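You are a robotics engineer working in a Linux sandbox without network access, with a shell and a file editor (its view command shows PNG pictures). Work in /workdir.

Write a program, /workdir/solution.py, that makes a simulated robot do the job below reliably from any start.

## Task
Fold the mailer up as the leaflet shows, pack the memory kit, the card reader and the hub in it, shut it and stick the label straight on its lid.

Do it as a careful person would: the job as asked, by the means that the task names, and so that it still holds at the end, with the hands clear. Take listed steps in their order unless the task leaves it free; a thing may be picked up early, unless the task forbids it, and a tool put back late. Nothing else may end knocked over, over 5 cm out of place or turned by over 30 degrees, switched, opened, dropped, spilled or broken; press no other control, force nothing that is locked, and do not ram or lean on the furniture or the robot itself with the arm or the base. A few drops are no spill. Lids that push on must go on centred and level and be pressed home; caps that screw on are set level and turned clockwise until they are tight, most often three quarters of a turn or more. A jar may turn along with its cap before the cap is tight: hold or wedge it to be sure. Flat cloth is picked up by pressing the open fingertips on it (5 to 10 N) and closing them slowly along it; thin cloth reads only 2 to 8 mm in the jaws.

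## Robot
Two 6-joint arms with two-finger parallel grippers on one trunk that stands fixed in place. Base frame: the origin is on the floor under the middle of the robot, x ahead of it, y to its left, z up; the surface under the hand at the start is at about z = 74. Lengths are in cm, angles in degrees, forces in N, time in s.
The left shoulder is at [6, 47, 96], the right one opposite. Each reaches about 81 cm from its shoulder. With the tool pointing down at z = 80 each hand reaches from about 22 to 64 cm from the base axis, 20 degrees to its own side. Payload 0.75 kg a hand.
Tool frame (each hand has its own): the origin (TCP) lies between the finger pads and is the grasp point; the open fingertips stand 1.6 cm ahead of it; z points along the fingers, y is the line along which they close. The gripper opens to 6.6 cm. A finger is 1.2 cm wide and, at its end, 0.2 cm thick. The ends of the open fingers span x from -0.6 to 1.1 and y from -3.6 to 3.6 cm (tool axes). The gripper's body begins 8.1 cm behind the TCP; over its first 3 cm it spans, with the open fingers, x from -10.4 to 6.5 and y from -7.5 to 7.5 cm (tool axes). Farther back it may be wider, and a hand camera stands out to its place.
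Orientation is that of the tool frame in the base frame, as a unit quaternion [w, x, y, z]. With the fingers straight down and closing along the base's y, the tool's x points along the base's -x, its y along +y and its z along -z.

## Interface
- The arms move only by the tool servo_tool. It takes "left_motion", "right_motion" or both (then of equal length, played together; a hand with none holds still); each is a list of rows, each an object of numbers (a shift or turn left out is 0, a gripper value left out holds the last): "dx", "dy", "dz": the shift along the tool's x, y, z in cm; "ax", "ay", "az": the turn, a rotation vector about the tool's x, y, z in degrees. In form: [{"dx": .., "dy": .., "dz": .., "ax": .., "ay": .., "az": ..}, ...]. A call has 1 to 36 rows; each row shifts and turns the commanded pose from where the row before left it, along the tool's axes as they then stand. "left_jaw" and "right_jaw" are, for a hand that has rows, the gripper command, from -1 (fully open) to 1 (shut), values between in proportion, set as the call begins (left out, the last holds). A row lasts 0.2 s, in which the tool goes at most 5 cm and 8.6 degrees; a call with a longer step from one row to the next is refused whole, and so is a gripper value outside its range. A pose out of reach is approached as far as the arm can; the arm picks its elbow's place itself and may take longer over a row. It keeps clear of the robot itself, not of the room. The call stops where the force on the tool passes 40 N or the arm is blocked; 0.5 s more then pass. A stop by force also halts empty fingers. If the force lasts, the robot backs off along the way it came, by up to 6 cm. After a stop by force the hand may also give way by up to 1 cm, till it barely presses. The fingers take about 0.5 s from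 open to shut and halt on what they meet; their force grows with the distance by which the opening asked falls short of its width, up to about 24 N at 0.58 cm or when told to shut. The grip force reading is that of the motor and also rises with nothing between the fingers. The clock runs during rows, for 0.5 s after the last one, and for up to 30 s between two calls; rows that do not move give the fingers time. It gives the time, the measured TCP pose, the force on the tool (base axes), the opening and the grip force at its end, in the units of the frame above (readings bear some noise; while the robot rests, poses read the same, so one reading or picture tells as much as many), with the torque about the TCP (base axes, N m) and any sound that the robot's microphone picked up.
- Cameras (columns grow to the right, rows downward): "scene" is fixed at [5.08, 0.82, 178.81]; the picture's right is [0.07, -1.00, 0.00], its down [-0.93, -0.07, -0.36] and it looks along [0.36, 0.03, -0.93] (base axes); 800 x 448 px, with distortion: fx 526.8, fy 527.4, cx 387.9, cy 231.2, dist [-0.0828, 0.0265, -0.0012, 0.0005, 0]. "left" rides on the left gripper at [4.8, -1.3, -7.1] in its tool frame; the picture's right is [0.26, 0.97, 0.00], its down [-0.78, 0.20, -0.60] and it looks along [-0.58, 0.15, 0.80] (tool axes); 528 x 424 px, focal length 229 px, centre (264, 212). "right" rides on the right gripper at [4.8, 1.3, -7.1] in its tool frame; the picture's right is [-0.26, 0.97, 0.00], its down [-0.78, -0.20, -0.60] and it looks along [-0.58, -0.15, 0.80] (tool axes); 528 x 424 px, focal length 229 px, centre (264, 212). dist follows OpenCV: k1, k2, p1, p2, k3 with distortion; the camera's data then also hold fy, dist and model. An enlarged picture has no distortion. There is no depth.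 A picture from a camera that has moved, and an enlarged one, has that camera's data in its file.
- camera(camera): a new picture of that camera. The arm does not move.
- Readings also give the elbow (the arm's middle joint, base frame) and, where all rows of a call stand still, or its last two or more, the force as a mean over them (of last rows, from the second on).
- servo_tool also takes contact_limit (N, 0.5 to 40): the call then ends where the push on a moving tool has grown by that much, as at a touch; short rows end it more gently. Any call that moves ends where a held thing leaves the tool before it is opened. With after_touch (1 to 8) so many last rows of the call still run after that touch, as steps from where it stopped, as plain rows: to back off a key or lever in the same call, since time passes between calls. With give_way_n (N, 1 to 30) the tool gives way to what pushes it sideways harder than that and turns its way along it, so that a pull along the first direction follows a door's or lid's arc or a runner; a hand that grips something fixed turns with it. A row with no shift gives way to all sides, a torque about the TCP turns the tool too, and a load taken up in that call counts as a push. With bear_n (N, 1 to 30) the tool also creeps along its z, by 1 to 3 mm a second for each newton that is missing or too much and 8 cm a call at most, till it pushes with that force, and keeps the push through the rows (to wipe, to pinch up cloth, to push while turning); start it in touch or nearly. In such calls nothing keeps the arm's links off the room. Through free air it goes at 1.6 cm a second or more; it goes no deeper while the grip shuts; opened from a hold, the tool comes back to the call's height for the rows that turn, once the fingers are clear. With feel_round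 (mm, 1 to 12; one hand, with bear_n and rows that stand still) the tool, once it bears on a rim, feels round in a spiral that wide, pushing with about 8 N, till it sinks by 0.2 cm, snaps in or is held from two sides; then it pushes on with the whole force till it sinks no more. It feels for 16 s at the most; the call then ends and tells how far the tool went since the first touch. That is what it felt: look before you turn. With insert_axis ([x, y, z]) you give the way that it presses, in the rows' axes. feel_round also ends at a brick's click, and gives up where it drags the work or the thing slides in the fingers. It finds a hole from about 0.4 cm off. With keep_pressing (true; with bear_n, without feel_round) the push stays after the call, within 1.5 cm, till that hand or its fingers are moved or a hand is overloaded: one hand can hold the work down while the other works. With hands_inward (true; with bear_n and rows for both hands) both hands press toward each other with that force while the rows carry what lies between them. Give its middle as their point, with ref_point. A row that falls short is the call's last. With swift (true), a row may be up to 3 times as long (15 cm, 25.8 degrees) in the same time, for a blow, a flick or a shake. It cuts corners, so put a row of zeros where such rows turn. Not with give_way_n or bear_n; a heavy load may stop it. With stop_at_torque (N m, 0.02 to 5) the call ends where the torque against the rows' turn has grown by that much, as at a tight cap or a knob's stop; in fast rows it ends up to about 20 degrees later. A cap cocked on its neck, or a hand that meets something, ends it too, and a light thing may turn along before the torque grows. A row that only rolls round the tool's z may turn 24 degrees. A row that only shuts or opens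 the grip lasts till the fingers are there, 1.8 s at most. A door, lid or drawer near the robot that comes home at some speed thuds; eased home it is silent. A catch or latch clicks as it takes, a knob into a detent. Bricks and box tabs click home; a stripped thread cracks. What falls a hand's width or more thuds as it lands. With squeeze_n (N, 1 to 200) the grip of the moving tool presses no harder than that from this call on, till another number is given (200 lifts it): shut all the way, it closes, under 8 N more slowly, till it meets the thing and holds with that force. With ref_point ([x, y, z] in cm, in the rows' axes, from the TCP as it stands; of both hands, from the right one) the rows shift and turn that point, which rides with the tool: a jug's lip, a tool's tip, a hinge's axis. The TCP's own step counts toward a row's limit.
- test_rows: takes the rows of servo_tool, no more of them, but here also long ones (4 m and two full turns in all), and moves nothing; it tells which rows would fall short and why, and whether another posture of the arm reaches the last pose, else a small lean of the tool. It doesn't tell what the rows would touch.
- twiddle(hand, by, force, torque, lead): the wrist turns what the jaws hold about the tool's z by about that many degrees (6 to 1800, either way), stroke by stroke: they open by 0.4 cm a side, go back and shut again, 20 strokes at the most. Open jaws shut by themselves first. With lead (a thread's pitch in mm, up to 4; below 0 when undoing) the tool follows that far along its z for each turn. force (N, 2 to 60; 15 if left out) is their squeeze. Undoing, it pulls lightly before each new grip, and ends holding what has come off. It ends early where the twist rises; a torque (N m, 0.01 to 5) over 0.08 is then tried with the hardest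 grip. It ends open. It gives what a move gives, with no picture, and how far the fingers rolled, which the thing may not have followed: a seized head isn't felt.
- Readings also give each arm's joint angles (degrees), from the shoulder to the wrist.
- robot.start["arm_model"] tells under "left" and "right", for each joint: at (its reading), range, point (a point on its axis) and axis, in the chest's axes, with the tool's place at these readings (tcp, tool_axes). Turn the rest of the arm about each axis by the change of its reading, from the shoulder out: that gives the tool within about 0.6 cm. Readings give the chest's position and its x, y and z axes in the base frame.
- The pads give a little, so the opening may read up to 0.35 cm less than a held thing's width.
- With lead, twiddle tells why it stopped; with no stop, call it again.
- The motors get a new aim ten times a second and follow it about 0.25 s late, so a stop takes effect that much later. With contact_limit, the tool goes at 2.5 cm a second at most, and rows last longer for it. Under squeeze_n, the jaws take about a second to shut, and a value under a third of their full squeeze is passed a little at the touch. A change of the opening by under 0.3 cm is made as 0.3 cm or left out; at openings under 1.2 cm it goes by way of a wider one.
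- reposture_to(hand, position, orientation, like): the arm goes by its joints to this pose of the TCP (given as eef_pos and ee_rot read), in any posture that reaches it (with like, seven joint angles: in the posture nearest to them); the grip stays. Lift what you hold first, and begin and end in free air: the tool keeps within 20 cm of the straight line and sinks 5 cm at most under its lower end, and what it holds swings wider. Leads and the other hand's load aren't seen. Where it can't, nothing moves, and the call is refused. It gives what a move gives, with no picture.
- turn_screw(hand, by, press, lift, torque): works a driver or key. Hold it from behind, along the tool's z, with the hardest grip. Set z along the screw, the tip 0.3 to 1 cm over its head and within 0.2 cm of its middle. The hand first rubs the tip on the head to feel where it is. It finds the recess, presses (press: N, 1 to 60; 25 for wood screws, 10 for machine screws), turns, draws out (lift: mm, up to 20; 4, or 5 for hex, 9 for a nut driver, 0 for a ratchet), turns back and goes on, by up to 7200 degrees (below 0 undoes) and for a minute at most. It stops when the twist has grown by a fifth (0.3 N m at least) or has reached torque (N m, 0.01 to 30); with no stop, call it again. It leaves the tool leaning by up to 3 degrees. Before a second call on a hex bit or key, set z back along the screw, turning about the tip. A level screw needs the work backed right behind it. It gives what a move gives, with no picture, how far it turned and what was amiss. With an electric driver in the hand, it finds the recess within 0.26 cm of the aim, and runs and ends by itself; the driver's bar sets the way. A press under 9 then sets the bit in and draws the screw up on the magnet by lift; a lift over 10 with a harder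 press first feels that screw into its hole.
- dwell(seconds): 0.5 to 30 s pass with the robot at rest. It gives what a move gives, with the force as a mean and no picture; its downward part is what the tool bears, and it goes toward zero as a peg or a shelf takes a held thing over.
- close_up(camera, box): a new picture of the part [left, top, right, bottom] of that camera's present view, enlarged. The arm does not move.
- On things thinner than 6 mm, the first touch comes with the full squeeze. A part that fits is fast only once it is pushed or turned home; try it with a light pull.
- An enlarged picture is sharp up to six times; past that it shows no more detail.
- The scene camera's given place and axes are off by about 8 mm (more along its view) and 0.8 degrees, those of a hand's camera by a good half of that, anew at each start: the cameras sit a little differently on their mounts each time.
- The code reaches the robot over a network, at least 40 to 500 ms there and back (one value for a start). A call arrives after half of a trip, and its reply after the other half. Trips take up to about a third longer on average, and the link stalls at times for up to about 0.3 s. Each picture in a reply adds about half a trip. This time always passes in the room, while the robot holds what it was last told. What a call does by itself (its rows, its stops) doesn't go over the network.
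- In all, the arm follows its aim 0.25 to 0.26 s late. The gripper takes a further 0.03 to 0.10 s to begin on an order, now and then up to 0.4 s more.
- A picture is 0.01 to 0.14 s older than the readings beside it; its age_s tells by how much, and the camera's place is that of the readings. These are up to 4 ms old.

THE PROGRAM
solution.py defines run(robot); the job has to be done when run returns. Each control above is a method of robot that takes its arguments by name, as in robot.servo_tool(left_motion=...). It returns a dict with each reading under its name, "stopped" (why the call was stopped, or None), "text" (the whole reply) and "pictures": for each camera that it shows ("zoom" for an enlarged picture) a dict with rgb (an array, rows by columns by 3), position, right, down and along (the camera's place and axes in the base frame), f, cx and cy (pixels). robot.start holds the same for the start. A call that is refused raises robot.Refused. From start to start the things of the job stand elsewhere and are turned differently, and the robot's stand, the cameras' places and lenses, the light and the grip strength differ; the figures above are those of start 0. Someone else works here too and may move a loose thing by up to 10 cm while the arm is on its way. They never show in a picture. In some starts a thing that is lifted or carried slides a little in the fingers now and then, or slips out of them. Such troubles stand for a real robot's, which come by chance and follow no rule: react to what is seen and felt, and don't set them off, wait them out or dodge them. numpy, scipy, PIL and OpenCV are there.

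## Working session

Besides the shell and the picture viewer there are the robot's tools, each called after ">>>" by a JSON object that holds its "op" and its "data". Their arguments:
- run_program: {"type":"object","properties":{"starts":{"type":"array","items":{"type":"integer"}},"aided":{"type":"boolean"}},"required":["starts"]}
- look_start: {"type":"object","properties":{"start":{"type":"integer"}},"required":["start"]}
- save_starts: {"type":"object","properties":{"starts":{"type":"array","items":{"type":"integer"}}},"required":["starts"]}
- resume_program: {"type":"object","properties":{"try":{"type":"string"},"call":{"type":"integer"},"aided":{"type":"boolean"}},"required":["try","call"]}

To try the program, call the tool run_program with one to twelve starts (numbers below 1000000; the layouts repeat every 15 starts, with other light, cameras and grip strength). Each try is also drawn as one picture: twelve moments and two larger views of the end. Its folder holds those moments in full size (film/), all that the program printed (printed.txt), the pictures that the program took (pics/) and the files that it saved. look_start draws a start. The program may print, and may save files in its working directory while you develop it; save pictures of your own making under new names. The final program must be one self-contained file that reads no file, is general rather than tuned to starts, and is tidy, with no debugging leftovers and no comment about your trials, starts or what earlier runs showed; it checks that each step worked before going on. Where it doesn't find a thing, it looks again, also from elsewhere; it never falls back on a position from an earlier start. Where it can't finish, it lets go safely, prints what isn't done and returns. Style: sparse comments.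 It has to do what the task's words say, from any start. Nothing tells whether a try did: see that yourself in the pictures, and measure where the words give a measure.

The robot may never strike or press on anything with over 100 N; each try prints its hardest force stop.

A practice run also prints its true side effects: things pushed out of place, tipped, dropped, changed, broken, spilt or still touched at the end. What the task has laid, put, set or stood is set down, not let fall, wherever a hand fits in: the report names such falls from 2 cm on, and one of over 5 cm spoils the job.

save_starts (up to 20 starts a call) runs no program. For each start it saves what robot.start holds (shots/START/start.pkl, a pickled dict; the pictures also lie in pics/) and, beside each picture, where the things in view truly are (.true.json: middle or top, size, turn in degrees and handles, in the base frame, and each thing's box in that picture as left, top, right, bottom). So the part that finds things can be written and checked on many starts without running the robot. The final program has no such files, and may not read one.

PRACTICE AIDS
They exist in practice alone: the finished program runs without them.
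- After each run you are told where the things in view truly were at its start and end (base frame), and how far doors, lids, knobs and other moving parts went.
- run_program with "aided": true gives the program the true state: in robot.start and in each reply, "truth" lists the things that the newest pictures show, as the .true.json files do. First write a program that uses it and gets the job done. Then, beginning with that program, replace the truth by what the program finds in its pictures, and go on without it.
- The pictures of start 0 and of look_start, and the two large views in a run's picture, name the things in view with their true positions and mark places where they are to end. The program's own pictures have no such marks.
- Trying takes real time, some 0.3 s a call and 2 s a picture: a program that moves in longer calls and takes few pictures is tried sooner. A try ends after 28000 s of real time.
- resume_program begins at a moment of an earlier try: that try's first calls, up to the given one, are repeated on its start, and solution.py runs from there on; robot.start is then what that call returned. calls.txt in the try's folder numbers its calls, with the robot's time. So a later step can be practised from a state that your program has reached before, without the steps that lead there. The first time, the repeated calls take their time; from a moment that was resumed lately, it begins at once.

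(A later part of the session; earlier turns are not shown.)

```bash
cd /workdir/dev; cat fold.py
```

```text
def outward(h,lean=0,tv=0,roll=0): return ori(90-SIDE[h]*(90+roll),SIDE[h]*lean,tv)
def across(h,lean=0,tv=0): return ori(-90,SIDE[h]*lean,tv)
def letter(h): return h[0].upper()
def proud(R,normal,length):
    """How far the last stretch of the shut fingers stands out from their tip along a normal."""
    x,y,z=normal@R; return max(abs(x)*(.6+.3*t)+abs(y)*(.2+.4*t)-z*t for t in(0,length))
VIEWPOINTS={'side':(17,-2,15,outward,20),'front':(11,-6,14,across,12),'end':(19,-6,12,across,8),'rear':(16,12,13,outward,20),'aft':(18,4,14,outward,20)}
def viewpoint(h,kind='side'):
    u,v,z,facing,lean=VIEWPOINTS[kind]
    return np.array([SIDE[h]*u,v,z],float),facing(h,lean)
SPAN=2.75
LABEL_SPOT=np.array([1,-.3,6.65]); LABEL_GRIP=np.array([1.6,-3.1,0]); LABEL_TOOL=Rz(-10)@across('right',70)
class Folder(Bot):
    """The folding moves: one hand works while the other holds the mailer down."""
    prised=False; pressed=False; overfolds=0; repeats=0; ridge=8.75
    def park(s):
        for h in list(s.held): s.release(h)
        s.tip(left=0,right=0); s.mv(free=True,jaw=dict(left=OPEN,right=OPEN),**{h:viewpoint(h) for h in HANDS})
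    def take_views(s,kinds):
        free=[h for h in HANDS if h not in s.held]; views=[]; s.tip(**dict.fromkeys(free,0))
        for kind in kinds:
            s.mv(free=True,jaw=dict.fromkeys(free,OPEN),**{h:viewpoint(h,kind) for h in free}); views+=[s.hand_view(h) for h in free]
        return views
    def pinch(s,h):
        s.grip(**{h:0}); return s.arm[h].width>.05
    def hold(s,h,p,R,width,force):
        if s.held.get(h)!=p:
            for k in list(s.held): s.release(k)
            s.tip(**{h:0}); s.mv(free=True,jaw={h:width},**{h:[((SIDE[h]*9,-1,14),R),(np.add(p,[0,0,8]),R)]}); s.land(**{h:(p,R)}); s.held[h]=p
        s.press(**{h:(0,0,-force)})
    def unhold(s,h):
        s.held.pop(h,None); s.press(**{h:(0,0,0)}); p,R=s.at(h); s.mv(free=True,**{h:(p+[0,0,3],R)})
    def release(s,h):
        s.unhold(h); p,R=s.at(h); s.mv(free=True,**{h:[((p[0]+SIDE[h]*2,min(p[1],0),11),R),viewpoint(h)]})
    def bear_down(s,h,arc,angle,goal):
        """Presses on along the arc till the crease is at the goal or gives no more; returns the angle reached."""
        force=14; seen=[]
        for _ in range(24):
            a=angle(*s.at(h,True)); seen.append(a)
            if a>goal or len(seen)>6 and a<seen[-4]+.5: break
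            force=np.clip(force+np.clip(30-np.linalg.norm(s.r[h+'_force']),-3,3),10,28); p,R,F=arc(min(a+5,goal+2))
            if s.mv(rows=4,force={h:np.array(F)*force/np.linalg.norm(F)},**{h:(p,R)}): force-=8
        return a
    def front_wall(s,h,o,push=12):
        """Prises the edge of the flat wall off the table, or, once there is a gap, bends the wall over."""
        sd=SIDE[h]; a0=max(s.st['front'],0); first=a0<3 or a0<12 and not s.prised; s.prised=first; gap=min(6.4*cs(a0)[1],2); u=sd*4.5
        s.hold(o,(-sd*1,5.8,.3),outward(o,38),OPEN,17); H=s.at(o); s.tip(**{h:sd*3.3})
        def arc(a):
            c,n=cs(a); F=np.interp(a,[0,25,60],[push,push*.85,0])*np.interp(a0,[2,8],[1,.6]); N=np.interp(a,[a0,a0+8],[0,4.5])
            below=np.interp(a,[50,90],[gap+.05,1.2]); edge=on_panel(dict(front=min(a,90)),'front',u,np.interp(a,[25,60],[-11.4,-11.6]),0)-[0,0,below]
            face=on_panel(dict(front=a),'front',u,np.interp(a,[90,130],[-10.6,-11]),0)
            return edge if a<=90 else face,outward(h,np.interp(a,[30,90],[0,22]),np.interp(a,[0,30],[-7,-2])),(0,F*c+N*n*np.interp(a,[132,145],[1,.6]),-F*n+N*c)
        def holder(a): return (*H,(0,-np.interp(a,[30,60,130],[arc(a0)[2][1]*.7,3,1]),-17))
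        p,R,F=arc(a0); s.mv(free=True,jaw={h:OPEN},**{h:((sd*8,-11,10),outward(h,10))})
        s.feel(h,p+[0,-1.6,0],R); s.mv(step=.3,**{h:(p+[0,-.6,0],R)}); s.mv(step=.3,force={h:F,o:holder(0)[2]},**{h:(p,R),o:(None,None)})
        s.path(steps(a0,30 if first else 135,3),**{h:arc,o:holder})
        if not first:
            reached=s.bear_down(h,arc,lambda p,R:np.degrees(np.arctan2(p[2]-.3,-5.41-p[1])),150)
            s.overfolds+=1; s.path(steps(reached,105,6),**{h:lambda a:(*arc(a)[:2],(0,0,0))})
        p,R=s.at(h); s.mv(free=True,force={h:(0,0,0),o:(0,0,-17)},**{h:[(p+[0,-1.5,2],R),(p+[sd*2,-1.5,5],outward(h,20))],o:(None,None)})
        s.observe('side',**dict(front=6) if first else dict(front=85,earFL=-8,earFR=-8))
    def back_wall(s,h,o):
        """The back wall is reached by way of the lid: that is prised up, raised, pinched and hauled over."""
        s.hold(o,(SIDE[h]*2,-2,.4),outward(o,25,-8),0,16)
        if s.st['lid']+s.st['back']<8:
            s.prise_lid(h,o); s.observe('rear',lid=20,back=2)
        elif s.raise_lid(h,o):
            s.haul_back(h,o); s.park(); s.observe('front','side',back=84,lid=-33,earBL=-38,earBR=-38)
        else: s.observe('rear',lid=45,back=4)
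    def lid_tool(s,h,a,lean=0,tv=0): return Rz(-SIDE[h]*np.degrees(np.arctan(.35*max(cs(a)[0],0))))@outward(h,lean,tv)
    def prise_lid(s,h,o,push=10):
        sd=SIDE[h]; s.tip(**{h:-sd*3.3}); s.mv(free=True,jaw={h:OPEN},**{h:((sd*12,18,11),s.lid_tool(h,0,10))})
        def arc(a):
            c,n=cs(a); N=np.interp(a,[0,14],[0,2.5]); back=min(a/2,14)
            return on_panel(dict(back=back,lid=a-back),'lid',sd*10.2,20.6)-[0,0,.2],s.lid_tool(h,a,0,np.interp(a,[0,30],[8,2])),(-sd*.33*push,-push*c-N*n,-push*n+N*c)
        p,R,F=arc(0); s.feel(h,p+[sd*.5,1.5,0],R); s.mv(step=.3,**{h:(p+[sd*.2,.6,0],R)})
        s.mv(step=.3,force={h:F,o:(sd*2,push*.65,-17)},**{h:(p,R),o:(None,None)}); s.path(steps(0,48,3),**{h:arc})
        s.mv(free=True,step=1.5,force={h:(0,0,0),o:(0,0,-16)},**{h:(s.at(h)[0]+[sd*1,3.5,.5],None),o:(None,None)})
        s.mv(free=True,**{h:(s.at(h)[0]+[sd*4,-1,4],outward(h,20))})
    def raise_lid(s,h,o):
        sd=SIDE[h]; s.tip(**{h:-sd*3.3}); a0=s.st['lid']+s.st['back']; gap=min(9*cs(a0)[1],1.8)
        def arc(a):
            c,n=cs(a); back=s.st['back']+np.interp(a,[a0,a0+20],[0,8]); N=np.interp(a,[a0,a0+15],[0,3]); F=np.interp(a,[0,50],[4,0])
            p=on_panel(dict(back=back,lid=a-back),'lid',sd*np.interp(a,[60,90],[10.4,8.3]),20.8,0); p[2]-=np.interp(a,[45,65,90],[gap,2,4.3])
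            return p,s.lid_tool(h,a,np.interp(a,[25,85],[0,25]),np.interp(a,[0,30],[8,0])),(-sd*.33*(F+N*n),-F*c-N*n,-F*n+N*c)
        p,R,F=arc(a0); s.mv(free=True,jaw={h:OPEN},**{h:(p+[sd*3,1.3,8],s.lid_tool(h,a0,15))})
        s.land(**{h:(p+[sd*.4,1.3,0],R)}); s.mv(step=.4,force={h:F,o:(0,2,-16)},**{h:(p,R),o:(None,None)})
        s.path(steps(a0,90,3),**{h:arc}); p,R=s.at(h); s.tip(**{h:0})
        for w in(5,3.5,2,0): s.mv(jaw={h:w},**{h:(p+[0,-w/2-.15,0],R)})
        if s.pinch(h): return True
        s.grip(**{h:3}); s.mv(free=True,force={h:(0,0,0)},**{h:(p+[sd*9,0,6],R)})
    def haul_back(s,h,o):
        sd=SIDE[h]
        def at(a,lid): return on_panel(dict(back=a,lid=lid-a),'lid',sd*8.3,16.6),outward(h,25,90-lid)
        def arc(a):
            c,n=cs(a); k=np.interp(a,[120,132],[0,1])
            return *at(a,np.interp(a,[10,55,105,120,135,150],[90,90,64,62,85,105])),(1-k)*np.interp(a,[8,20],[0,5])*np.array([0,-n,c])+k*np.array([0,0,-10])
        def reached(p,R):
            height=p[2]-.15-4.73*np.hypot(R[0,1],R[1,1]); return 180-np.degrees(np.arcsin(np.clip(height/6.46,0,1)))
        def ease(a): return *at(a,np.interp(a,[95,130,166],[58,62,80])),(0,0,np.interp(a,[130,166],[0,-12]))
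        s.path(steps(s.st['back']+8,122,4),**{h:arc})
        s.held.pop(o); s.press(**{o:(0,0,0)}); p,R=s.at(o); s.mv(free=True,**{o:[(p+[-sd*1,0,2],R),(p+[-sd*18,0,8],R)]})
        s.path(steps(122,140,3),**{h:arc})
        s.bear_down(h,arc,reached,160)
        s.mv(step=1,force={h:(0,0,-12)},**{h:[at(166,lid) for lid in(100,90,80)]})
        s.path(steps(166,95,5),**{h:ease})
        s.grip(**{h:4}); p,R=s.at(h); s.mv(free=True,**{h:(p+R@[5,0,-8],R)})
    def fold_ear(s,h,o,wall,top=168):
        sd=SIDE[h]; name='ear'+letter(wall)+letter(h); vs=1 if wall=='back' else -1; e0=s.st[name]; s.hold(o,(-sd*1.9,-1,.3),across(o),OPEN,20); s.tip(**{h:0})
        def arc(e,off=0,load=1):
            R,t=panel_frames({**s.st,name:e})[name]
            v=vs*np.interp(e,[10,55],[7.9 if wall=='back' else 6.4,7.9])
            return R@[sd*12.7,v,-.2-off]+t,Rz(-sd*vs*np.interp(e,[60,172],[0,24]))@outward(h,45),R[:,2]*load*np.interp(e,[e0,e0+20],[0,2.5])
        p,R,_=arc(e0,1.6)
        way=(sd*18,p[1]*.5,11),p+[sd*5.5,0,5.5],p+[sd*2,0,2],p; s.mv(free=True,jaw={h:0},**{h:[(point,R) for point in way]})
        s.mv(step=.5,**{h:arc(e0)[:2]}); H=s.at(o); s.path(steps(e0,top,5),**{h:arc,o:lambda e:(*H,arc(e)[2]*[-1,-1,0]+[0,0,-20])}); s.press(**{o:(0,0,-20)})
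        s.path(steps(top,80,8),**{h:lambda e:arc(e,.3,0)}); s.mv(free=True,**{h:(s.at(h)[0]+[sd*5,0,6],None)})
        s.observe('aft' if wall=='front' else 'side','end',**{name:88,wall:s.st[wall]-6})
    def square_walls(s,h,o):
        """Takes the back and the front ear by the top and swings their walls upright again."""
        sd=SIDE[h]; R=across(h,14,-10); s.hold(o,(-sd*3,-1.3,.3),across(o,0,-9),4,20); s.tip(**{h:0})
        for wall,vs in(('back',1),('front',-1)):
            ear='ear'+letter(wall)+letter(h); a0=min(s.st[wall],84); p=on_panel(s.st,ear,sd*12.4,vs*9.5)
            def arc(a): return on_panel({wall:a,ear:90},ear,sd*12.4,vs*9.5),R,ramp(a,a0,a0+6)*np.array([0,-vs*2.5,-9])
            s.mv(free=True,jaw={h:3.3},**{h:(p+[sd*2,0,7],R)}); s.land(**{h:(p,R)}); s.mv(rows=3,jaw={h:1.4},**{h:arc(a0)[:2]})
            s.grip(**{h:0}); s.path(steps(a0,97,2.5),**{h:arc}); s.mv(force={h:(0,0,0)},**{h:arc(92)[:2]})
            s.grip(**{h:2.6}); s.mv(free=True,**{h:(s.at(h)[0]+[sd*1.3,0,5],R)})
        s.observe('aft',front=84,back=87)
    def tuck_ears(s,h):
        sd=SIDE[h]; R=outward(h,45); s.tip(**{h:0}); s.mv(free=True,jaw={h:4},**{h:[((sd*15,0,9),R),((sd*12,0,2.7),R)]})
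        s.mv(step=.6,force={h:(-sd*3,0,0)},**{h:((sd*7.2,0,2.7),R)}); s.mv(step=.6,force={h:(0,0,0)},**{h:((sd*11,0,2.7),R)})
        s.mv(free=True,**{h:((sd*15,0,9),R)})
    def side_wall(s,h,o):
        n=letter(h)
        if s.st['outer'+n]>22: return s.roll_side(h,o)
        s.hold(o,(SIDE[o]*3,-1,.3),across(o,5,-10),2.5,17)
        if s.st['inner'+n]>6:
            s.raise_side(h); s.observe('end',**{'outer'+n:34,'top'+n:-3,'inner'+n:s.st['inner'+n]+4})
        else:
            if h=='right': s.tuck_ears(h)
            s.prise_side(h,o); s.observe('end',**{'inner'+n:13})
    def prise_side(s,h,o,push=8):
        sd=SIDE[h]; n='inner'+letter(h); s.tip(**{h:-sd*3.3}); s.mv(free=True,jaw={h:OPEN},**{h:((sd*22,0,10),across(h))})
        def arc(a):
            c,k=cs(a); N=np.interp(a,[0,12],[0,3.3]); F=np.interp(a,[0,35,60],[push,push,push*.6])
            return on_panel({n:a},n,sd*22.3,0)-[0,0,np.interp(a,[0,60],[.2,.4])],across(h,np.interp(a,[0,14],[7,0])),(-sd*(F*c+N*k),0,-F*k+N*c)
        p,R,F=arc(0); s.feel(h,p+[sd*1.4,0,0],R); s.mv(step=.3,**{h:(p+[sd*.4,0,0],R)}); s.mv(step=.3,force={h:F,o:(sd*5,0,-17)},**{h:(p,R),o:(None,None)})
        a=45; s.path(steps(0,a,3),**{h:arc})
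        while a<64 and s.at(h,True)[0][2]<4.3: s.path(steps(a,a+3,1.5),**{h:arc}); a+=3
        s.mv(free=True,step=1.5,force={h:(0,0,0),o:(0,0,-17)},**{h:(s.at(h)[0]+[sd*3,0,1.5],across(h,10)),o:(None,None)})
    def raise_side(s,h):
        sd=SIDE[h]; n=letter(h); s.tip(**{h:-sd*3.3}); c0=s.st['inner'+n]; c1=10+c0/.56; gap=min(6.2*cs(c0)[1]-.1,1.8)
        def arc(a):
            g={'outer'+n:max(a,0),'top'+n:np.interp(a,[-10,14,40],[0,10,6]),'inner'+n:np.interp(a,[-10,14,40],[c0,c1,c1-5])}; t=sum(g.values())
            edge=on_panel(g,'inner'+n,sd*22.7,0,0)-[0,0,gap]; face=on_panel(g,'inner'+n,sd*(22.7-gap),0,0)
            return edge if t<90 else face,across(h,np.interp(t,[60,100],[8,15])),np.interp(a,[-10,10,30,70],[0,1,.7,.5])*np.array([-sd*4,0,1.5])
        p,R,_=arc(-10); s.mv(free=True,jaw={h:OPEN},**{h:(p+[sd*1.3,0,8],R)}); s.land(**{h:(p+[sd*1.3,0,0],R)}); s.mv(step=.5,**{h:(p,R)})
        s.path(steps(-10,70,2.5),**{h:arc})
        s.path(steps(70,35,6),**{h:lambda a:(arc(a)[0]+[sd*(70-a)/12,0,0],arc(a)[1],(0,0,0))}); s.mv(free=True,**{h:(s.at(h)[0]+[sd*2,0,5],None)})
    def raise_tent(s,h,a0,width):
        """Pushes up a side wall whose inner wall is already bent over, and closes the fingers to either side of its ridge."""
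        sd=SIDE[h]; n='outer'+letter(h); s.tip(**{h:-sd*3.3})
        def arc(a): return on_panel({n:a},n,sd*14.7,0,0),across(h,np.interp(a,[60,90],[45,35]),np.interp(a,[60,90],[0,-6])),(-sd*2*ramp(a,a0,a0+15),0,0)
        p,R,_=arc(a0-15); s.mv(free=True,jaw={h:OPEN},**{h:[(p+[sd*4,0,7],R),(p+[sd*2,0,2],R)]}); s.mv(step=.7,**{h:(p,R)}); s.path(steps(a0-15,90,4),**{h:arc})
        for w in steps(OPEN,width,1.2): s.tip(**{h:-sd*w/2}); s.mv(jaw={h:w},**{h:arc(90)[:2]})
    def roll_side(s,h,o):
        """Rolls the inner wall over the ears, pinches it to the outer wall and presses the ridge till both tabs click."""
        sd=SIDE[h]; n=letter(h); a0=s.st['outer'+n]; tented=s.st['top'+n]+s.st['inner'+n]>60
        c0=min(s.st['inner'+n],30); c1=min(10+c0/.56,48); t0=min(a0,55)+c0; t1=96+c0+(c1-c0)*.35; t2=104+c1; t3=178+c1
        def shape(t):
            a=np.interp(t,[t0,t1],[t0-c0,91]); b=np.interp(t,[t0,t1,t2,t3],[0,5,13,87]); lean=np.interp(t,[185,225,250,270],[35,15,3,5])
            d=np.interp(t,[95,118],[1.7,1.1])
            if t>=180:
                d=np.interp(t,[200,235],[1.1,1.25])/cs(min(t,252)-180)[0]; d=np.interp(t,[252,270],[d,4.7])
            wall,origin=panel_frames({'outer'+n:a,'top'+n:b,'inner'+n:t-a-b})['inner'+n]; p=wall@[sd*(16.5+d),0,0]+origin; edge=wall@[sd*22.7,0,0]+origin
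            if t<80: p[2]=max(p[2],edge[2]-3.3); p[0]=edge[0]-sd*(edge[2]-p[2])*.2
            if t2+12<t<=252: p[0]=sd*(9.48-SPAN*cs(lean)[0])
            N=np.interp(t,[t0,t1,t2,t2+15],[0,3,24/(d+.5),21/(d+.5)]); T=np.interp(t,[t1,t2,200,230],[0,.25,.25,.5])*N
            inward=np.interp(t,[150,170,195,235,252],[0,2,5,4,0]); push=wall@[sd*T,0,N]*[1-ramp(t,180,195),1,1]-[sd*inward,0,0]
            return p,across(h,lean,np.interp(t,[150,205],[0,-10])),push,(9.48-sd*p[0])/cs(lean)[0]
        if s.st['outer'+letter(o)]<80: s.hold(o,(-sd*4.3,-.6,.3),across(o,18,-11),0,20)
        else:
            if o in s.held: s.release(o)
            s.seat(o,15,8.3)
        if a0>78: s.repeats+=1
        else: s.repeats=s.clicks=0
        stages=[181,252,257,262,270]
        if tented: s.raise_tent(h,a0,shape(stages[0])[3])
        else:
            p,R,_,_=shape(t0); off=np.array([sd*2,0,3*max(-cs(t0)[0],0)]); s.tip(**{h:sd*1.8}); stages.insert(0,t2+12)
            s.mv(free=True,jaw={h:3.6},**{h:[(p+off+[sd*.5,0,6],R),(p+off,R)]}); s.mv(step=.5,**{h:(p,R)}); s.path(steps(t0,stages[0],3),**{h:shape})
        for start,end in zip(stages,stages[1:]):
            w=shape(end)[3]; s.tip(**{h:sd*w/2}); s.path(steps(start,end,3),jaw={h:w},**{h:shape})
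        s.lock_tabs(h); s.unhold(o); s.mv(free=True,**{o:(s.at(o)[0]+[0,0,6],None)}); s.park()
        if s.repeats and s.clicks<2: s.seat(h,20,8); s.unhold(h); s.park()
        s.observe('front','side',front=88,back=86,**{'outer'+n:90,'top'+n:88,'inner'+n:92,'earF'+n:90,'earB'+n:90})
        s.locked[h]=s.st['outer'+n]>78 and (s.clicks>1 or s.repeats>1)
    def lock_tabs(s,h):
        """Rocks the pinched wall till its tabs are over their slots and presses it down; one that is flat already is kept under load."""
        s.grip(**{h:0}); s.tip(**{h:0}); p=s.at(h)[0]+[0,0,s.lag(h)[2]]; load=16*(s.arm[h].width<1.2)
        for push in(14,15,16,17,18) if s.arm[h].width<2.3 else ():
            for lean in 12,3: s.mv(force={h:(0,0,-load)},turn=5,**{h:(p,across(h,lean,-10))})
            s.mv(force={h:(0,0,-push)},turn=3,**{h:(p-[0,0,.7],across(h,-4,-10))})
            if s.clicks>1: break
        s.mv(force={h:(0,0,0)},**{h:(s.at(h,True)[0],across(h,0,-10))}); s.grip(**{h:3.6}); s.mv(free=True,**{h:(s.at(h)[0]+[0,1.2,7],None)})
    def seat(s,h,force=18,u=8.4,v=0,width=5,skew=0):
        """Presses two fingertips on the ridge of a side wall."""
        sd=SIDE[h]; R=Rz(-sd*skew)@outward(h,55); s.tip(**{h:0}); p=np.array([sd*u,v,7.05])
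        s.mv(free=True,jaw={h:width},**{h:(p+[0,0,4],R)}); s.land(**{h:(p,R)}); s.press(**{h:(0,0,-force)})
    def fold_wing(s,h,o):
        """Bends a wing of the lid in, following the lid as it sways."""
        sd=SIDE[h]; n='wing'+letter(h); L0=s.st['lid']; w0=np.clip(s.st[n],0,90); s.tip(**{h:0})
        def arc(w,off=0,load=1):
            W=[14,50,90,130,175]; k=ramp(w,w0-10,w0+14); lean=np.interp(w,W,[55,48,42,38,32]); tool=Rz(-sd*np.interp(w,W,[0,0,5,15,20]))@outward(h,lean)
            sway=np.interp(w,W,[24,22,10,-11,-28] if w0<20 else [20,16,5,-13,-23]); R,t=panel_frames({**s.st,n:max(w,w0),'lid':L0+k*sway})[n]; u=sd*np.interp(w,W,[12.6,12.5,12.3,12.3,12.6])
            return R@[u,17.2,-proud(tool,R[:,2],1.4)-off]+t,tool,R[:,2]*load*k*3.5
        p,R,_=arc(w0-10,1.5); s.mv(free=True,jaw={h:0},**{h:[((sd*20,0,14),R),(p+[sd*7,0,1],R),(p,R)]})
        s.hold(o,(sd*2.5,-.5,.3),outward(o,18,-6),1.5,20); s.mv(step=.5,**{h:arc(w0-10)[:2]}); s.path(steps(w0-10,115,4),**{h:arc})
        top=115 if np.linalg.norm(s.lag(h))>1.5 else 175; s.path(steps(114,top,4),**{h:arc})
        s.path(steps(top,80,8),**{h:lambda w:arc(w,.5,0)}); s.mv(free=True,**{h:(s.at(h)[0]+[sd*7,-2,2],None)})
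        s.unhold(o); s.mv(free=True,**{o:(s.at(o)[0]+[0,-2,7],None)}); s.park(); s.observe('front','side',lid=-38,**{n:94})
    def fold_flap(s,h,o):
        """Pinches the tuck flap and bends it against the lid."""
        sd=SIDE[h]; L0=s.st['lid']+s.st['back']-90
        def at(L,tilt): return on_panel(dict(back=90,lid=L),'flap',-sd*1,22.6,.35),outward(h,np.interp(tilt,[20,50],[12,5]),-tilt)
        def arc(k,load=1): return *at(L0+k*(-62-L0),20+k*39),np.array([0,3,-3*k])*load
        s.seat(o,19); p,R=at(L0,20); s.tip(**{h:sd*3.3})
        s.mv(free=True,jaw={h:OPEN},**{h:[((sd*12,0,20),R),(p-R[:,2]*7+[0,-.5,0],R)]}); s.mv(step=1,**{h:(p+[0,-.5,0],R)})
        for w in(5.2,3.8,2.4,1.2,0): s.tip(**{h:sd*w/2}); s.mv(jaw={h:w},force={h:(0,3,0)},**{h:(p,R)})
        s.grip(**{h:0}); s.path(steps(0,1,.06),**{h:arc}); s.path(steps(1,.25,.1),**{h:lambda k:arc(k,0)})
        s.grip(**{h:3.3}); p,R=s.at(h); s.mv(free=True,**{h:(p-R[:,2]*9,R)}); s.unhold(o); s.park(); s.observe('side',lid=-39,flap=67)
    def shut(s,h,o):
        L0=s.st['lid']+s.st['back']-90; s.pressed=s.st['lid']>55
        if s.pressed: s.press_lid(h,min(L0,80))
        elif L0>14: s.tuck_lid(h,o,min(L0,44))
        else: s.bring_lid(h,o,L0)
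    def step_aside(s,o):
        s.press(**{o:(0,0,0)}); s.mv(free=True,**{o:(s.at(o)[0]+[SIDE[o]*6,0,1],None)})
    def bring_lid(s,h,o,L0):
        """Pushes the lid over from behind till it stays leaning over the box; if the wing meets the holder, that sits farther out next time."""
        sd=SIDE[h]; s.seat(o,17,s.ridge,-4.1,1.6,15); s.tip(**{h:0}); H=s.at(o)
        def arc(L,load=1):
            c,n=cs(max(L,22)); d=np.interp(L,[32,60],[2.6,3.1]); p=on_panel(dict(back=90,lid=L),'lid',-sd*1.5,22.25,0)+[0,d*n+.2*c,-d*c]
            return p,outward(h,18),load*ramp(L,L0,L0+30)*np.array([0,np.interp(L,[15,32],[-2,0]),np.interp(L,[15,32],[-1,-3])])
        p,R,_=arc(L0-8); s.mv(free=True,jaw={h:0},**{h:[((sd*12,0,22),R),(p+[sd*3,.5,9],R)]}); s.mv(step=1.5,**{h:[(p+[0,.5,5],R),(p,R)]})
        s.path(steps(L0-8,47,3),**{h:arc,o:lambda L:(*H,(sd*1,-.7*arc(L)[2][1],-17))}); top=47
        if np.linalg.norm(s.lag(h))>1: s.ridge=min(s.ridge+.3,9.4)
        else:
            s.step_aside(o)
            while top<77 and np.linalg.norm(s.lag(h))<1.5: s.path(steps(top,top+15,2.5),**{h:arc}); top+=15
        s.path(steps(top,10,6),**{h:lambda L:arc(L,0)}); s.press(**{o:(0,0,0)})
        s.mv(free=True,**{k:(s.at(k)[0]+[SIDE[k]*2,1,7],None) for k in HANDS}); s.mv(free=True,**{h:(s.at(h)[0]+[sd*12,-2,0],None)}); s.park(); s.observe('side','end',lid=32)
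    def tuck_lid(s,h,o,L0):
        """One finger leads the lid down while the other bends the flap in; the holder leaves before the lid reaches it."""
        sd=SIDE[h]; s.seat(o,19,s.ridge,-2,4.2,8); f0=np.clip(s.st['flap'],60,72)+4; s.tip(**{h:-sd*3.3}); bias=np.zeros(3); H=s.at(o)
        def arc(t):
            L=np.interp(t,[0,44,50,70,110],[0,44,44,49,89]); f=np.interp(t,[50,70,79,110],[f0,112,110,90]); g=dict(back=90,lid=L,flap=f)
            c,n=cs(f); d=np.sqrt(6.6**2-(5*n)**2)-5*c; d=d if t<=79 else np.interp(t,[79,90,110],[d,5.9,4.6])
            A=on_panel(g,'lid',0,22.35-d,0); front=max(on_panel(g,'flap',0,27.1,0)[2],7.5)
            tilt=np.degrees(np.arcsin(np.clip((front-A[2])/6.6,-1,1))); tilt=np.interp(t,[79,110],[tilt,3])
            return A+bias,outward(h,10,tilt),(0,np.interp(t,[50,70,110],[0,2,0]),np.interp(t,[L0,50,79,110],[0,-2,-3,-8]))
        p,R,_=arc(L0); holder={o:lambda t:(*H,(sd*1,-.7*arc(t)[2][1],-19))}
        s.mv(free=True,jaw={h:OPEN},**{h:[((sd*12,0,21),R),(p-R[:,2]*7+[0,.6,0],R)]}); s.mv(step=1,**{h:(p+[0,.6,.6],R)}); s.mv(step=.4,**{h:(p,R)})
        T=[L0,50,57,64,70,76,82,110]
        for t0,t1 in zip(T,T[1:]):
            if t0==82: s.step_aside(o); holder={}
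            if s.path(steps(t0,t1,1.5),**{h:arc},**holder) or np.linalg.norm(s.lag(h)+bias)>1.8: break
            bias[:]=np.clip(bias-.6*(s.lag(h)+bias),-1,1)
        s.press(left=(0,0,0),right=(0,0,0)); s.mv(free=True,**{k:(s.at(k)[0]+[SIDE[k]*2,0,9],None) for k in HANDS}); s.park(); s.observe('front','side',lid=80,flap=94)
    def press_lid(s,h,L0):
        def arc(L): return on_panel(dict(back=90,lid=L),'lid',0,20.3,0),outward(h,10),(0,0,-12*ramp(L,L0-5,90))
        p,R,_=arc(L0-10); s.tip(**{h:0}); s.mv(free=True,jaw={h:0},**{h:[((SIDE[h]*12,-3,18),R),(p+[0,0,4],R)]}); s.mv(step=1,**{h:(p,R)})
        s.path(steps(L0-10,91,2),**{h:arc}); s.press(**{h:arc(91)[2]}); s.release(h); s.park(); s.observe('front','side',lid=91,flap=88)
    def item_path(s,h):
        """The way in over the side wall, ahead of the lid's wing."""
        s.mv(step=1.5,**{h:[(p,outward(h)) for p in((SIDE[h]*18,-4,9),(0,-3.3,9),(0,.2,9))]})
    def lay_label(s,h,o,p=LABEL_SPOT+LABEL_GRIP,R=LABEL_TOOL):
        """Rolls the label down from its free end, pins it with the other hand, draws the fingers out and rubs it on."""
        s.tip(left=0,right=0); Q=outward(o,25); c=LABEL_SPOT
        s.mv(step=.5,**{h:(p+[-.4,0,2.6],R)}); s.mv(step=.2,**{h:[(p+[-.3,0,1.6],R),(p+[0,0,.6],R)]})
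        s.mv(free=True,jaw={o:3},**{o:(c+[-2,1.5,5],Q)}); s.land(**{o:(c+[-2,1.5,0],Q)}); s.press(**{o:(0,0,-8)})
        s.carrying=False; p=p+[0,0,1.1]; s.mv(rows=5,jaw={h:1.3},**{h:(p,R)}); s.mv(step=.4,**{h:(p-R[:,2]*6,R)})
        s.mv(free=True,**{h:[(p+[8,0,5],R),((18,-2,16),across(h,30))]})
        for u,w in((0,2),(0,6.4),(2.2,6.4),(2.2,2),(-2.2,6.4),(-2.2,2)):
            s.mv(step=1,force={o:(0,0,0)},**{o:(s.at(o)[0]+[0,0,1.5],None)}); s.mv(rows=3,jaw={o:w},**{o:(c+[u,0,1.5],Q)})
            s.mv(step=.4,force={o:(0,0,-8)},**{o:(c+[u,0,0],Q)}); s.press(**{o:(0,0,-8)})
        s.unhold(o); s.park()
```

```bash
cd /workdir/dev; cat job.py steps.py main.py
```

```text
BASE=dict(x=0,y=0,yaw=0)
LABEL_HEIGHT=7.5
FEEDER=np.array([(x,y,z) for x in(-6.5,6.5) for y in(-4.5,10.5) for z in(0,8)])
TRAY_VIEWS=(42,26),(32,38),(46,44)
ROUND=(16,-2,20,5,0,0),(15,-4,14,10,-15,60),(14,-2,11,30,-15,95),(13,4,10.5,30,0,10),(15,9,13,25,10,-45),(17,9,16,5,-5,-70),(17,2,10.5,-5,0,-15),(16,-2,14,20,-10,35)
BY={'left':HANDS,'right':HANDS[::-1]}
def shown(fit,share=.5): return fit['hits']>30 and fit['share']>share
def nearest_turn(yaw,to): return to+(yaw-to+90)%180-90
class Job(Folder):
    """Finds the things, keeps track of the mailer and works through the steps."""
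    def __init__(s,robot):
        super().__init__(robot); s.tray=s.label=None; s.packed=[]; s.labelled=False; s.tried=[]; s.finished=set()
    def look_round(s,poses):
        views={h:[] for h in HANDS}; s.tip(left=0,right=0)
        for u,v,z,lean,tv,roll in poses:
            s.mv(free=True,jaw=dict(left=OPEN,right=OPEN),**{h:((SIDE[h]*u,v,z),outward(h,lean,tv,roll)) for h in HANDS})
            for h in HANDS: views[h].append(s.hand_view(h))
        return views
    def find_blank(s):
        for x,y in((36,4),(40,16),(34,-8)):
            s.frame(dict(x=x,y=y,yaw=-90)); views=sum(s.look_round([(16,0,25,5,0,0)]).values(),[s.scene_view()])
            for v in views: v.sd=np.repeat(.8,6)
            guesses=[MAILER.search([v],dict(x=37,y=3,yaw=-90),22,60) for v in views]
            fits=[MAILER.fit([v],guess,dict(x=5,y=5,yaw=10),(16,10,6,4,3)) for v,guess in zip(views,guesses)]; st,fit=max(fits,key=lambda f:f[1]['hits'])
            if fit['hits']>120: return st
        raise Stuck('the mailer is not to be seen')
    def calibrate(s):
        """Both hands look at the flat blank from all round; that gives its place and the errors of their joints and cameras."""
        st=s.find_blank(); s.frame(dict(x=35,y=st['y']*.6,yaw=-90)); views=s.look_round(ROUND); fingers={}; edges=[]; fixes=[]
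        for k,h in enumerate(HANDS):
            a=s.arm[h]; grey=np.percentile([v.im[...,1] for v in views[h]],75,axis=0)
            mount,fingers[h]=fit_mount(views[h][0],grey,a.eye,a.width); fixes.append(np.r_[np.zeros(6),mount,0,0,0])
            for v in views[h]:
                v.pos0,v.R0,v.pivot=a.camera(v.q,fixes[k]); v.sd=np.repeat((4,2),3)
                _,fit=MAILER.fit([v],MAILER.search([v],st,6,9),{},(30,24,16,10,6,4,3))
                if shown(fit,.35) and fit['rms']<1.3: edges.append((k,v,*fit['found'][0][1:]))
        if min(sum(e[0]==k for e in edges) for k in(0,1))<5: return False
        x=np.r_[st['x'],st['y'],st['yaw'],np.ravel(fixes)]; x0=np.r_[x[:3],np.zeros(30)]
        sd=np.r_[3,3,3,np.tile(np.r_[.7,.7,.7,3,3,3,MOUNT_SD,.3,.3,.3],2)]
        def errors(x):
            for k,v,p,px,n,noise in edges:
                c,R,_=s.arm[HANDS[k]].camera(v.q,x[3+15*k:18+15*k]); yield ((v.pixel((p@Rz(x[2]).T+[x[0],x[1],TABLE]-c)@R)-px)*n).sum(1)/noise/2
        def residual(x):
            mounts=[2*fingers[h](x[9+15*k:15+15*k]) for k,h in enumerate(HANDS)]; return np.concatenate([(x-x0)/sd,*mounts,*errors(x)])
        x=least_squares(residual,x,loss='soft_l1',x_scale=sd,max_nfev=30).x
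        if any(np.abs(e).mean()>2.5 for e in errors(x)): return False
        for k,h in enumerate(HANDS): a=s.arm[h]; a.fix=x[3+15*k:18+15*k].copy(); a.chain=a.corrected(a.fix)
        s.st.update(zip(('x','y','yaw'),x)); s.frame(); scene=s.scene_view(s.c+s.G@[0,7,0],48); scene.sd=np.repeat(.8,6)
        if shown(MAILER.fit([scene],s.st,{},(30,20,12,8,5,3))[1],.25): s.scene_fix=scene.fix; s.scene_sd=.1,.1
        return True
    def overlook(s,h,spots):
        s.tip(**{h:0}); s.frame(BASE); views=[]
        for x,y in spots:
            s.mv(free=True,jaw={h:OPEN},**{h:((x,y,26),ori(180,12))}); views.append(s.hand_view(h,(.5,.2)))
        s.frame(); return views
    def locate(s,slab,views,z,*area,least=.3):
        pose,score=slab.locate(views,z,*area)
        pose,fit=slab.fit(views,pose,dict(x=1,y=1,yaw=5),(10,6,4,3))
        return pose if score>least and fit['share']>.15 else None
    def find_item(s,name):
        for spots in(TRAY_VIEWS,[(32,56),(32,22),(44,16)],[(34,6),(50,56)]):
            pose=s.locate(ITEMS[name],s.overlook('left',spots),TABLE+.3,(20,70),(-15,68),True)
            if pose: return pose
        raise Stuck(f'the {name} is not to be seen')
    def find_label(s):
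        for spot in((30,-32),(38,-40),(36,-22)):
            views=s.overlook('right',[spot]); views.append(s.scene_view()); views[-1].sd+=.2
            pose=s.locate(LABEL,views,TABLE+LABEL_HEIGHT,(24,58),(-52,-14))
            if pose: return {**pose,'yaw':nearest_turn(pose['yaw'],-90)}
        raise Stuck('the label is not to be seen')
    def survey(s):
        views=s.overlook('left',TRAY_VIEWS); s.items={n:s.locate(slab,views,TABLE+.4,(22,68),(10,68),True) for n,slab in ITEMS.items()}
        s.items={n:pose or s.find_item(n) for n,pose in s.items.items()}; s.label=s.find_label()
        x,y=np.median([(p['x'],p['y']) for p in s.items.values()],axis=0)
        guess=dict(x=x,y=y,z=TABLE,yaw=s.items['card reader']['yaw']); s.tray=TRAY.fit(views,guess,dict(x=1,y=1,yaw=3),(16,10,6,4))[0]
        s.park()
    def obstacles(s):
        x,y=Rz(s.label['yaw'])[:2,1]*4.2
        return [(s.tray,TRAY.half,2),({**s.label,'x':s.label['x']+x,'y':s.label['y']+y},(6,5.9),LABEL_HEIGHT)]
    def card_margin(s,card,xy,yaw): return np.min([box_distance(placed(card,xy,yaw),b) for b in s.obstacles()],0)
    def observe(s,*kinds,**expected):
        """Looks at the mailer and updates its place and folds; where the pictures fit badly, it looks from elsewhere."""
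        for kinds in kinds,('front','aft'):
            views=s.take_views(kinds); views.append(s.scene_view(s.c+s.G@[0,5,3],44))
            for v in views: v.fill(v.hidden,FEEDER@Rz(s.label['yaw']).T+[s.label['x'],s.label['y'],TABLE])
            st=match_folds(views,s.st,expected)
            if shown(MAILER.fit(views,st,{},(3,))[1],.19): s.st=st; return s.frame()
            s.park()
        raise Stuck('the mailer does not lie as it should')
    def drag(s,route):
        """Slides the flat blank, or the packed box, under two fingertips."""
        on_box=(6.8,0,6.65) if s.st['lid']>70 else (8.6,-2.5,6.85)
        spots=np.array([on_box] if s.lid_over() else [(12.5,0,.3),(6.5,8.6,.3),(6.5,-8.6,.3)]); s.tip(left=0,right=0)
        spot={h:min(spots*[sd,1,1],key=lambda p:max(abs((s.c+s.G@p)[0]-36.5),9)) for h,sd in SIDE.items()}
        def touch(st,z=0):
            middle=[st['x'],st['y'],z]; return {h:(Rz(st['yaw'])@spot[h]+middle,Rz(-90)@outward(h,30,4)) for h in HANDS}
        s.frame(BASE); s.mv(free=True,jaw=dict(left=0,right=0),**touch(s.st,8)); s.land(**touch(s.st)); s.press(left=(0,0,-7),right=(0,0,-7))
        for goal in route:
            d={h:touch(goal)[h][0]-s.at(h)[0] for h in HANDS}
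            s.mv(step=.8,force={h:3*d[h]/max(np.linalg.norm(d[h]),1)+[0,0,-7] for h in HANDS},**touch(goal))
        s.press(left=(0,0,0),right=(0,0,0)); s.mv(step=1.5,**touch(route[-1],3))
    def carry(s,route):
        """Slides the mailer by its front wall."""
        h,o=BY['left' if s.st['y']+route[-1]['y']>0 else 'right']; R=outward(h,15); p=on_panel(s.st,'front',SIDE[h]*3.5,-10.3); s.tip(**{h:0})
        s.mv(free=True,jaw={h:4.5},**{h:(p+[0,-1,9],R)}); s.land(**{h:(p,R)})
        if s.pinch(h):
            p=on_panel(dict(front=87),'front',SIDE[h]*3.5,-10.3)
            for goal in route: s.frame(goal); s.mv(step=1,**{h:(p,R),o:viewpoint(o)})
        s.grip(**{h:3.5}); s.mv(free=True,**{h:(p+[0,0,8],R)})
    def route(s,goal):
        """The straight way to the goal, or one with a corner where that keeps the mailer off the tray and the feeder."""
        card=card_points(s.st); a,b=(np.array([p['x'],p['y']]) for p in(s.st,goal)); vias=np.vstack([(a+b)/2,PLACES]); yaws=[s.st['yaw'],(s.st['yaw']+goal['yaw'])/2,goal['yaw']]
        ends=(a,yaws[0]),(b,yaws[2]); stops=[(p+(vias-p)*t,yaw+(yaws[1]-yaw)*t) for p,yaw in ends for t in(.33,.67,1)]
        clear=np.min([s.card_margin(card,*stop) for stop in stops],0); length=np.linalg.norm(vias-a,axis=1)+np.linalg.norm(vias-b,axis=1)
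        x,y=vias[np.argmax(np.minimum(clear,.5)-.05*length)]
        return [dict(x=x,y=y,yaw=yaws[1]),goal]
    def plan(s):
        """For each step and place of the mailer, what it costs to do that step there and the later ones after it."""
        st=dict.fromkeys(HINGES,0.); later=np.zeros((len(TURNS),len(PLACES))); s.ways={}; s.costs={}
        for step in STEPS: s.ways[step.name]=[Rehearsal(st,step,hands) for hands in step.hands]; st=s.ways[step.name][0].st
        for step in reversed(STEPS):
            ways=s.ways[step.name]; cost=later+[penalty(np.max([w.margin(s,PLACES,yaw) for w in ways],0),yaw) for yaw in TURNS]
            s.costs[step.name]=cost,later; later=np.minimum(cost,cost.min()+step.move_cost)
    def position(s,step):
        """Moves the mailer if the step needs that, and tells which hand is to work and which to hold."""
        cost,later=s.costs[step.name]; ajar=s.lid_over() and s.st['lid']<=70
        for attempt in range(4):
            xy=np.array([[s.st['x'],s.st['y']]]); yaw=s.st['yaw']; far=np.linalg.norm(PLACES-xy,axis=1); turn=np.abs(TURNS-yaw)
            margin,hands=max((w.margin(s,xy,yaw)[0],w.hands) for w in s.ways[step.name])
            if attempt==3 or penalty(margin,yaw)+later[turn.argmin(),far.argmin()]<cost.min()+(step.move_cost+3*ajar)*(1+attempt**2): return hands
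            i,j=np.unravel_index(np.argmin(cost+.005*far),cost.shape); goal=dict(x=PLACES[j,0],y=PLACES[j,1],yaw=TURNS[i])
            s.park(); standing=s.st['front']>50
            (s.carry if standing and not s.lid_over() else s.drag)(s.route(goal))
            s.st.update(goal); s.frame(); s.observe('side',**dict(front=86) if standing and s.st['outerL']<78 else {})
    def sight_item(s,name,h):
        """Brings the open hand over the item, looking at it on the way down; returns the hand's orientation."""
        slab=ITEMS[name]; R=ori(0)
        for shift,share in((0,.42),(0,.42),(4,.3),(-2,.3),(4,.2)):
            pose={**s.items[name],'yaw':nearest_turn(s.items[name]['yaw'],150)}
            for back,height in((6,14),(2,5.5)):
                s.frame(pose); s.mv(free=True,jaw={h:OPEN},**{h:((back+shift,0,height),R)}); view=s.hand_view(h,(.1,.05))
                pose,fit=slab.fit([view],pose,dict(x=1.5,y=1.5,yaw=6,z=.15),(20,12,8,5,3))
                if fit['share']<share: break
            else:
                s.items[name]=pose; s.frame(pose); return R
            s.items[name]=s.find_item(name)
        raise Stuck(f'the {name} does not stay in sight')
    def pick(s,name,h):
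        s.tip(**{h:0}); R=s.sight_item(name,h); p=np.array([0,0,s.items[name]['z']-TABLE+.4]); width=2*ITEMS[name].half[1]
        s.mv(step=1,free=True,**{h:(p+[0,0,2],R)}); s.mv(step=.4,**{h:(p,R)})
        if s.lag(h)[2]<.6: s.mv(rows=8,jaw={h:0},squeeze=10,**{h:(p,R)})
        s.carrying=-.7<s.arm[h].width-width<.3
        if not s.carrying: s.grip(**{h:OPEN})
        s.mv(step=1,**{h:(p+[0,0,4],R)}); return s.holds(name,h)
    def holds(s,name,h):
        s.carrying=s.carrying and s.arm[h].width>2*ITEMS[name].half[1]-1; return s.carrying
    def in_hand(s,name,h):
        """Where the middle of the held item's foot lies from the fingertips; small differences from the grasp are noise."""
        p,R=s.at(h,True); c=s.c+s.G@p; x=s.G@R[:,0]; pose=dict(x=c[0],y=c[1],z=c[2]-.4,yaw=np.degrees(np.arctan2(x[1],x[0])))
        pose,fit=ITEMS[name].fit([s.hand_view(h,(.1,.05))],pose,dict(x=1,y=1,z=.2,yaw=2,pitch=4),(20,12,8,5,3))
        slid=s.G.T@([pose[k] for k in'xyz']-c)+[0,0,.4]
        return slid*shown(fit,.3)*ramp(np.abs(slid),.4,1.2)-[0,0,.4]
    def set_down(s,h,p,R):
        """Lowers the item till it rests and opens just a little, as wider fingers would wedge between the walls."""
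        s.mv(step=.4,**{h:(p+[0,0,.4],R)})
        for z in(0,-.3,-.6,-.9):
            s.mv(step=.15,force={h:(0,0,-2)},**{h:(p+[0,0,z],R)})
            if s.lag(h)[2]>.15: break
        p=s.at(h,True)[0]; s.mv(force={h:(0,0,0)},**{h:(p,R)}); s.carrying=False
        s.mv(rows=5,jaw={h:s.arm[h].width+.7},squeeze=FULL_SQUEEZE,**{h:(p,R)}); s.mv(step=.5,**{h:(p+[0,0,2],R)})
        s.grip(**{h:3.5}); s.mv(step=1.5,**{h:((*p[:2],9),R)})
    def lower_in(s,name,h,spot):
        """Lowers the held item to just over its spot in the box; where it meets something, it is lifted and sighted anew."""
        R=outward(h)
        for _ in range(3):
            p=spot-s.in_hand(name,h); above=(*p[:2],9),R; s.mv(step=1.5,**{h:[above,(p+[0,0,1],R)]})
            if not s.holds(name,h): return
            if s.lag(h)[2]<.8: return s.set_down(h,p,R)
            s.mv(step=1.5,**{h:above})
        s.put_back(h); raise Stuck(f'the {name} does not go into the box')
    def put_back(s,h):
        R=outward(h); s.mv(step=1.5,**{h:[((0,-3.3,9),R),((SIDE[h]*20,-4,9),R)]}); s.set_down(h,np.array([SIDE[h]*20,-4,.4]),R)
    def pack(s,h,o,name):
        spot=np.array([.1,0,.3+1.6*len(s.packed)]); R=outward(h); s.park()
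        if s.pick(name,h):
            s.frame(); u,v,_=s.at(h)[0]; s.mv(step=2,**{h:[((min(u,-23),v,6),None),((-22,-4,6),R)]})
            if s.holds(name,h): s.item_path(h)
            if s.holds(name,h): s.lower_in(name,h,spot)
        s.carrying=False; s.frame(); p=s.at(h)[0]
        s.mv(free=True,squeeze=FULL_SQUEEZE,**{h:[((*p[:2],11),None),((min(p[0],-2),-3,13),R)]})
        s.items[name]=pose=s.look_in_box(name,h,spot[2]) or s.find_item(name)
        if box_distance(np.array([[pose['x'],pose['y'],0]]),(s.st,(7,4),7))<0: s.packed.append(name)
        s.observe('side')
    def look_in_box(s,name,h,z):
        x,y=s.c[:2]; views=[]
        for p,R in((-2,-1,13),outward(h,-5)),((-6,-2,13),outward(h,15)):
            s.mv(free=True,jaw={h:OPEN},**{h:(p,R)}); views.append(s.hand_view(h))
            if pose:=s.locate(ITEMS[name],views,TABLE+z,(x-4,x+4),(y-5,y+5),least=.19): return pose
    def pick_label(s,h):
        s.label=s.find_label(); s.frame(s.label); s.tip(**{h:0}); R=LABEL_TOOL; p=LABEL_GRIP+[0,0,LABEL_HEIGHT]; back=R[:,2]*[1,1,0]
        s.mv(free=True,jaw={h:2.6},**{h:[((0,-3,20),across(h,20)),(p-back*3+[0,0,8],R),(p-back*4.5+[0,-1,0],R)]})
        s.mv(step=.5,**{h:(p,R)}); s.grip(**{h:1.3}); s.grip(**{h:0}); s.carrying=True
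        s.mv(step=.4,**{h:[(p+[0,v,z],R) for v,z in((0,1),(.5,3),(1,5),(1,8))]}); s.frame()
    def sight_label(s,views,height,pitch):
        """The label's place over the lid and its turn from straight, if it shows there."""
        c=s.c+s.G@(LABEL_SPOT+[0,0,height]); guess=dict(x=c[0],y=c[1],z=c[2],yaw=s.st['yaw'],pitch=pitch)
        pose,fit=LABEL.fit(views,guess,dict(x=1,y=1,z=.5,yaw=6,pitch=8,roll=5),(30,20,12,8,5,3))
        if shown(fit,.4): return s.G.T@([pose[k] for k in'xyz']-s.c),pose['yaw']-s.st['yaw']
    def stick_label(s,h,o):
        s.pick_label(h); p=LABEL_SPOT+LABEL_GRIP; R=LABEL_TOOL
        s.mv(free=True,step=2,**{h:(p+[0,0,5.5],R),o:((-2,0,17),outward(o,15))})
        centre,turn=s.sight_label([s.hand_view(o)],4.8,-25) or (LABEL_SPOT,0)
        s.lay_label(h,o,LABEL_SPOT+Rz(-turn)@((p-centre)*[1,1,0]),Rz(-turn)@R)
        s.observe('side'); s.labelled=bool(s.sight_label(s.take_views(['front','side']),0,0))
    def work(s):
        if not any(s.calibrate() for _ in range(3)): raise Stuck('the hands do not see the mailer well enough')
        s.survey(); s.plan(); s.observe('side'); s.carry_on()
    def lid_over(s): return len(s.packed)==len(ITEMS) and s.st['lid']>0
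    def undone(s):
        """The steps still to do, with those that have come undone."""
        covered={k.name for k in STEPS[:-2] if k.name in s.finished and s.packed}
        s.finished=covered|{k.name for k in STEPS if (k.kept if k.name in s.finished else k.done)(s) and k.name in s.tried}
        return [k for k in STEPS if k.name not in s.finished]
    def carry_on(s):
        while todo:=s.undone():
            step=todo[0]; s.tried.append(step.name)
            if s.tried.count(step.name)>step.tries: raise Stuck(f'{step.name} did not work')
            step.move(s,*s.position(step))
        s.park()
    def let_go(s):
        """Sets down what a hand still holds and takes both hands away."""
        s.frame()
        if s.carrying and len(s.packed)<len(ITEMS): s.put_back('left')
        s.carrying=False; s.held.clear(); s.press(left=(0,0,0),right=(0,0,0))
        s.mv(rows=4,jaw={h:min(a.width+2,OPEN) for h,a in s.arm.items()},squeeze=FULL_SQUEEZE,**{h:s.at(h,True) for h in HANDS})
        s.mv(free=True,step=1.5,**{h:((*s.at(h)[0][:2],20),None) for h in HANDS})
class Step:
    """A move, the hands that may make it, and tests of whether it has worked and whether that still holds later on."""
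    def __init__(s,name,move,hands,done,kept=None,tries=5,rehearsed=None,move_cost=.5):
        s.name=name; s.move=move; s.hands=hands; s.done=done; s.kept=kept or done; s.tries=tries; s.rehearsed=rehearsed or move; s.move_cost=move_cost
def beyond(**limits): return lambda job:any(job.st[k]>v for k,v in limits.items())
def always(job): return True
def ear_step(h,wall):
    ear='ear'+letter(wall)+letter(h)
    return Step(f'folding the {h} {wall} ear in',partial(Folder.fold_ear,wall=wall),[BY[h]],beyond(**{ear:70}),beyond(**{ear:50,'outer'+letter(h):22}),6)
def side_step(h):
    up=beyond(**{'outer'+letter(h):78})
    return Step(f'locking the {h} side wall',Folder.side_wall,[BY[h]],lambda job:job.locked.get(h),up,9)
def wing_step(h):
    wing='wing'+letter(h)
    return Step(f'folding the {h} wing',Folder.fold_wing,[BY[h]],beyond(**{wing:78}),always)
def pack_step(name):
    return Step(f'packing the {name}',partial(Job.pack,name=name),[BY['left']],lambda job:name in job.packed,tries=6,rehearsed=Rehearsal.pack)
STEPS=[Step('raising the front wall',Folder.front_wall,[BY['left']],lambda job:job.st['front']>(80.5 if job.overfolds<3 else 70),beyond(front=35),9),
       Step('raising the back wall',Folder.back_wall,list(BY.values()),beyond(back=70),beyond(back=35),8),
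       *[ear_step(h,wall) for h in HANDS for wall in('front','back')],
       Step('squaring the walls',Folder.square_walls,[BY['right']],always,lambda job:job.st['outerL']>78 or min(job.st['front'],job.st['back'])>80,12),
       side_step('left'),side_step('right'),wing_step('right'),wing_step('left'),
       Step('folding the flap',Folder.fold_flap,[BY['left']],beyond(flap=50),always),
       *map(pack_step,ITEMS),
       Step('shutting the lid',Folder.shut,[BY['left']],lambda job:job.pressed and job.st['lid']>78,beyond(lid=72),11),
       Step('sticking the label on',Job.stick_label,[BY['right']],lambda job:job.labelled,tries=3,rehearsed=Folder.lay_label,move_cost=3)]
def run(robot):
    job=Job(robot)
    try: job.work()
    except Exception as trouble:
        print(f'Stopped: {trouble}.'); print('Not done:',', '.join(step.name for step in job.undone()))
        try: job.let_go()
        except robot.Refused as refusal: print(f'The hands could not be taken away: {refusal}')
```

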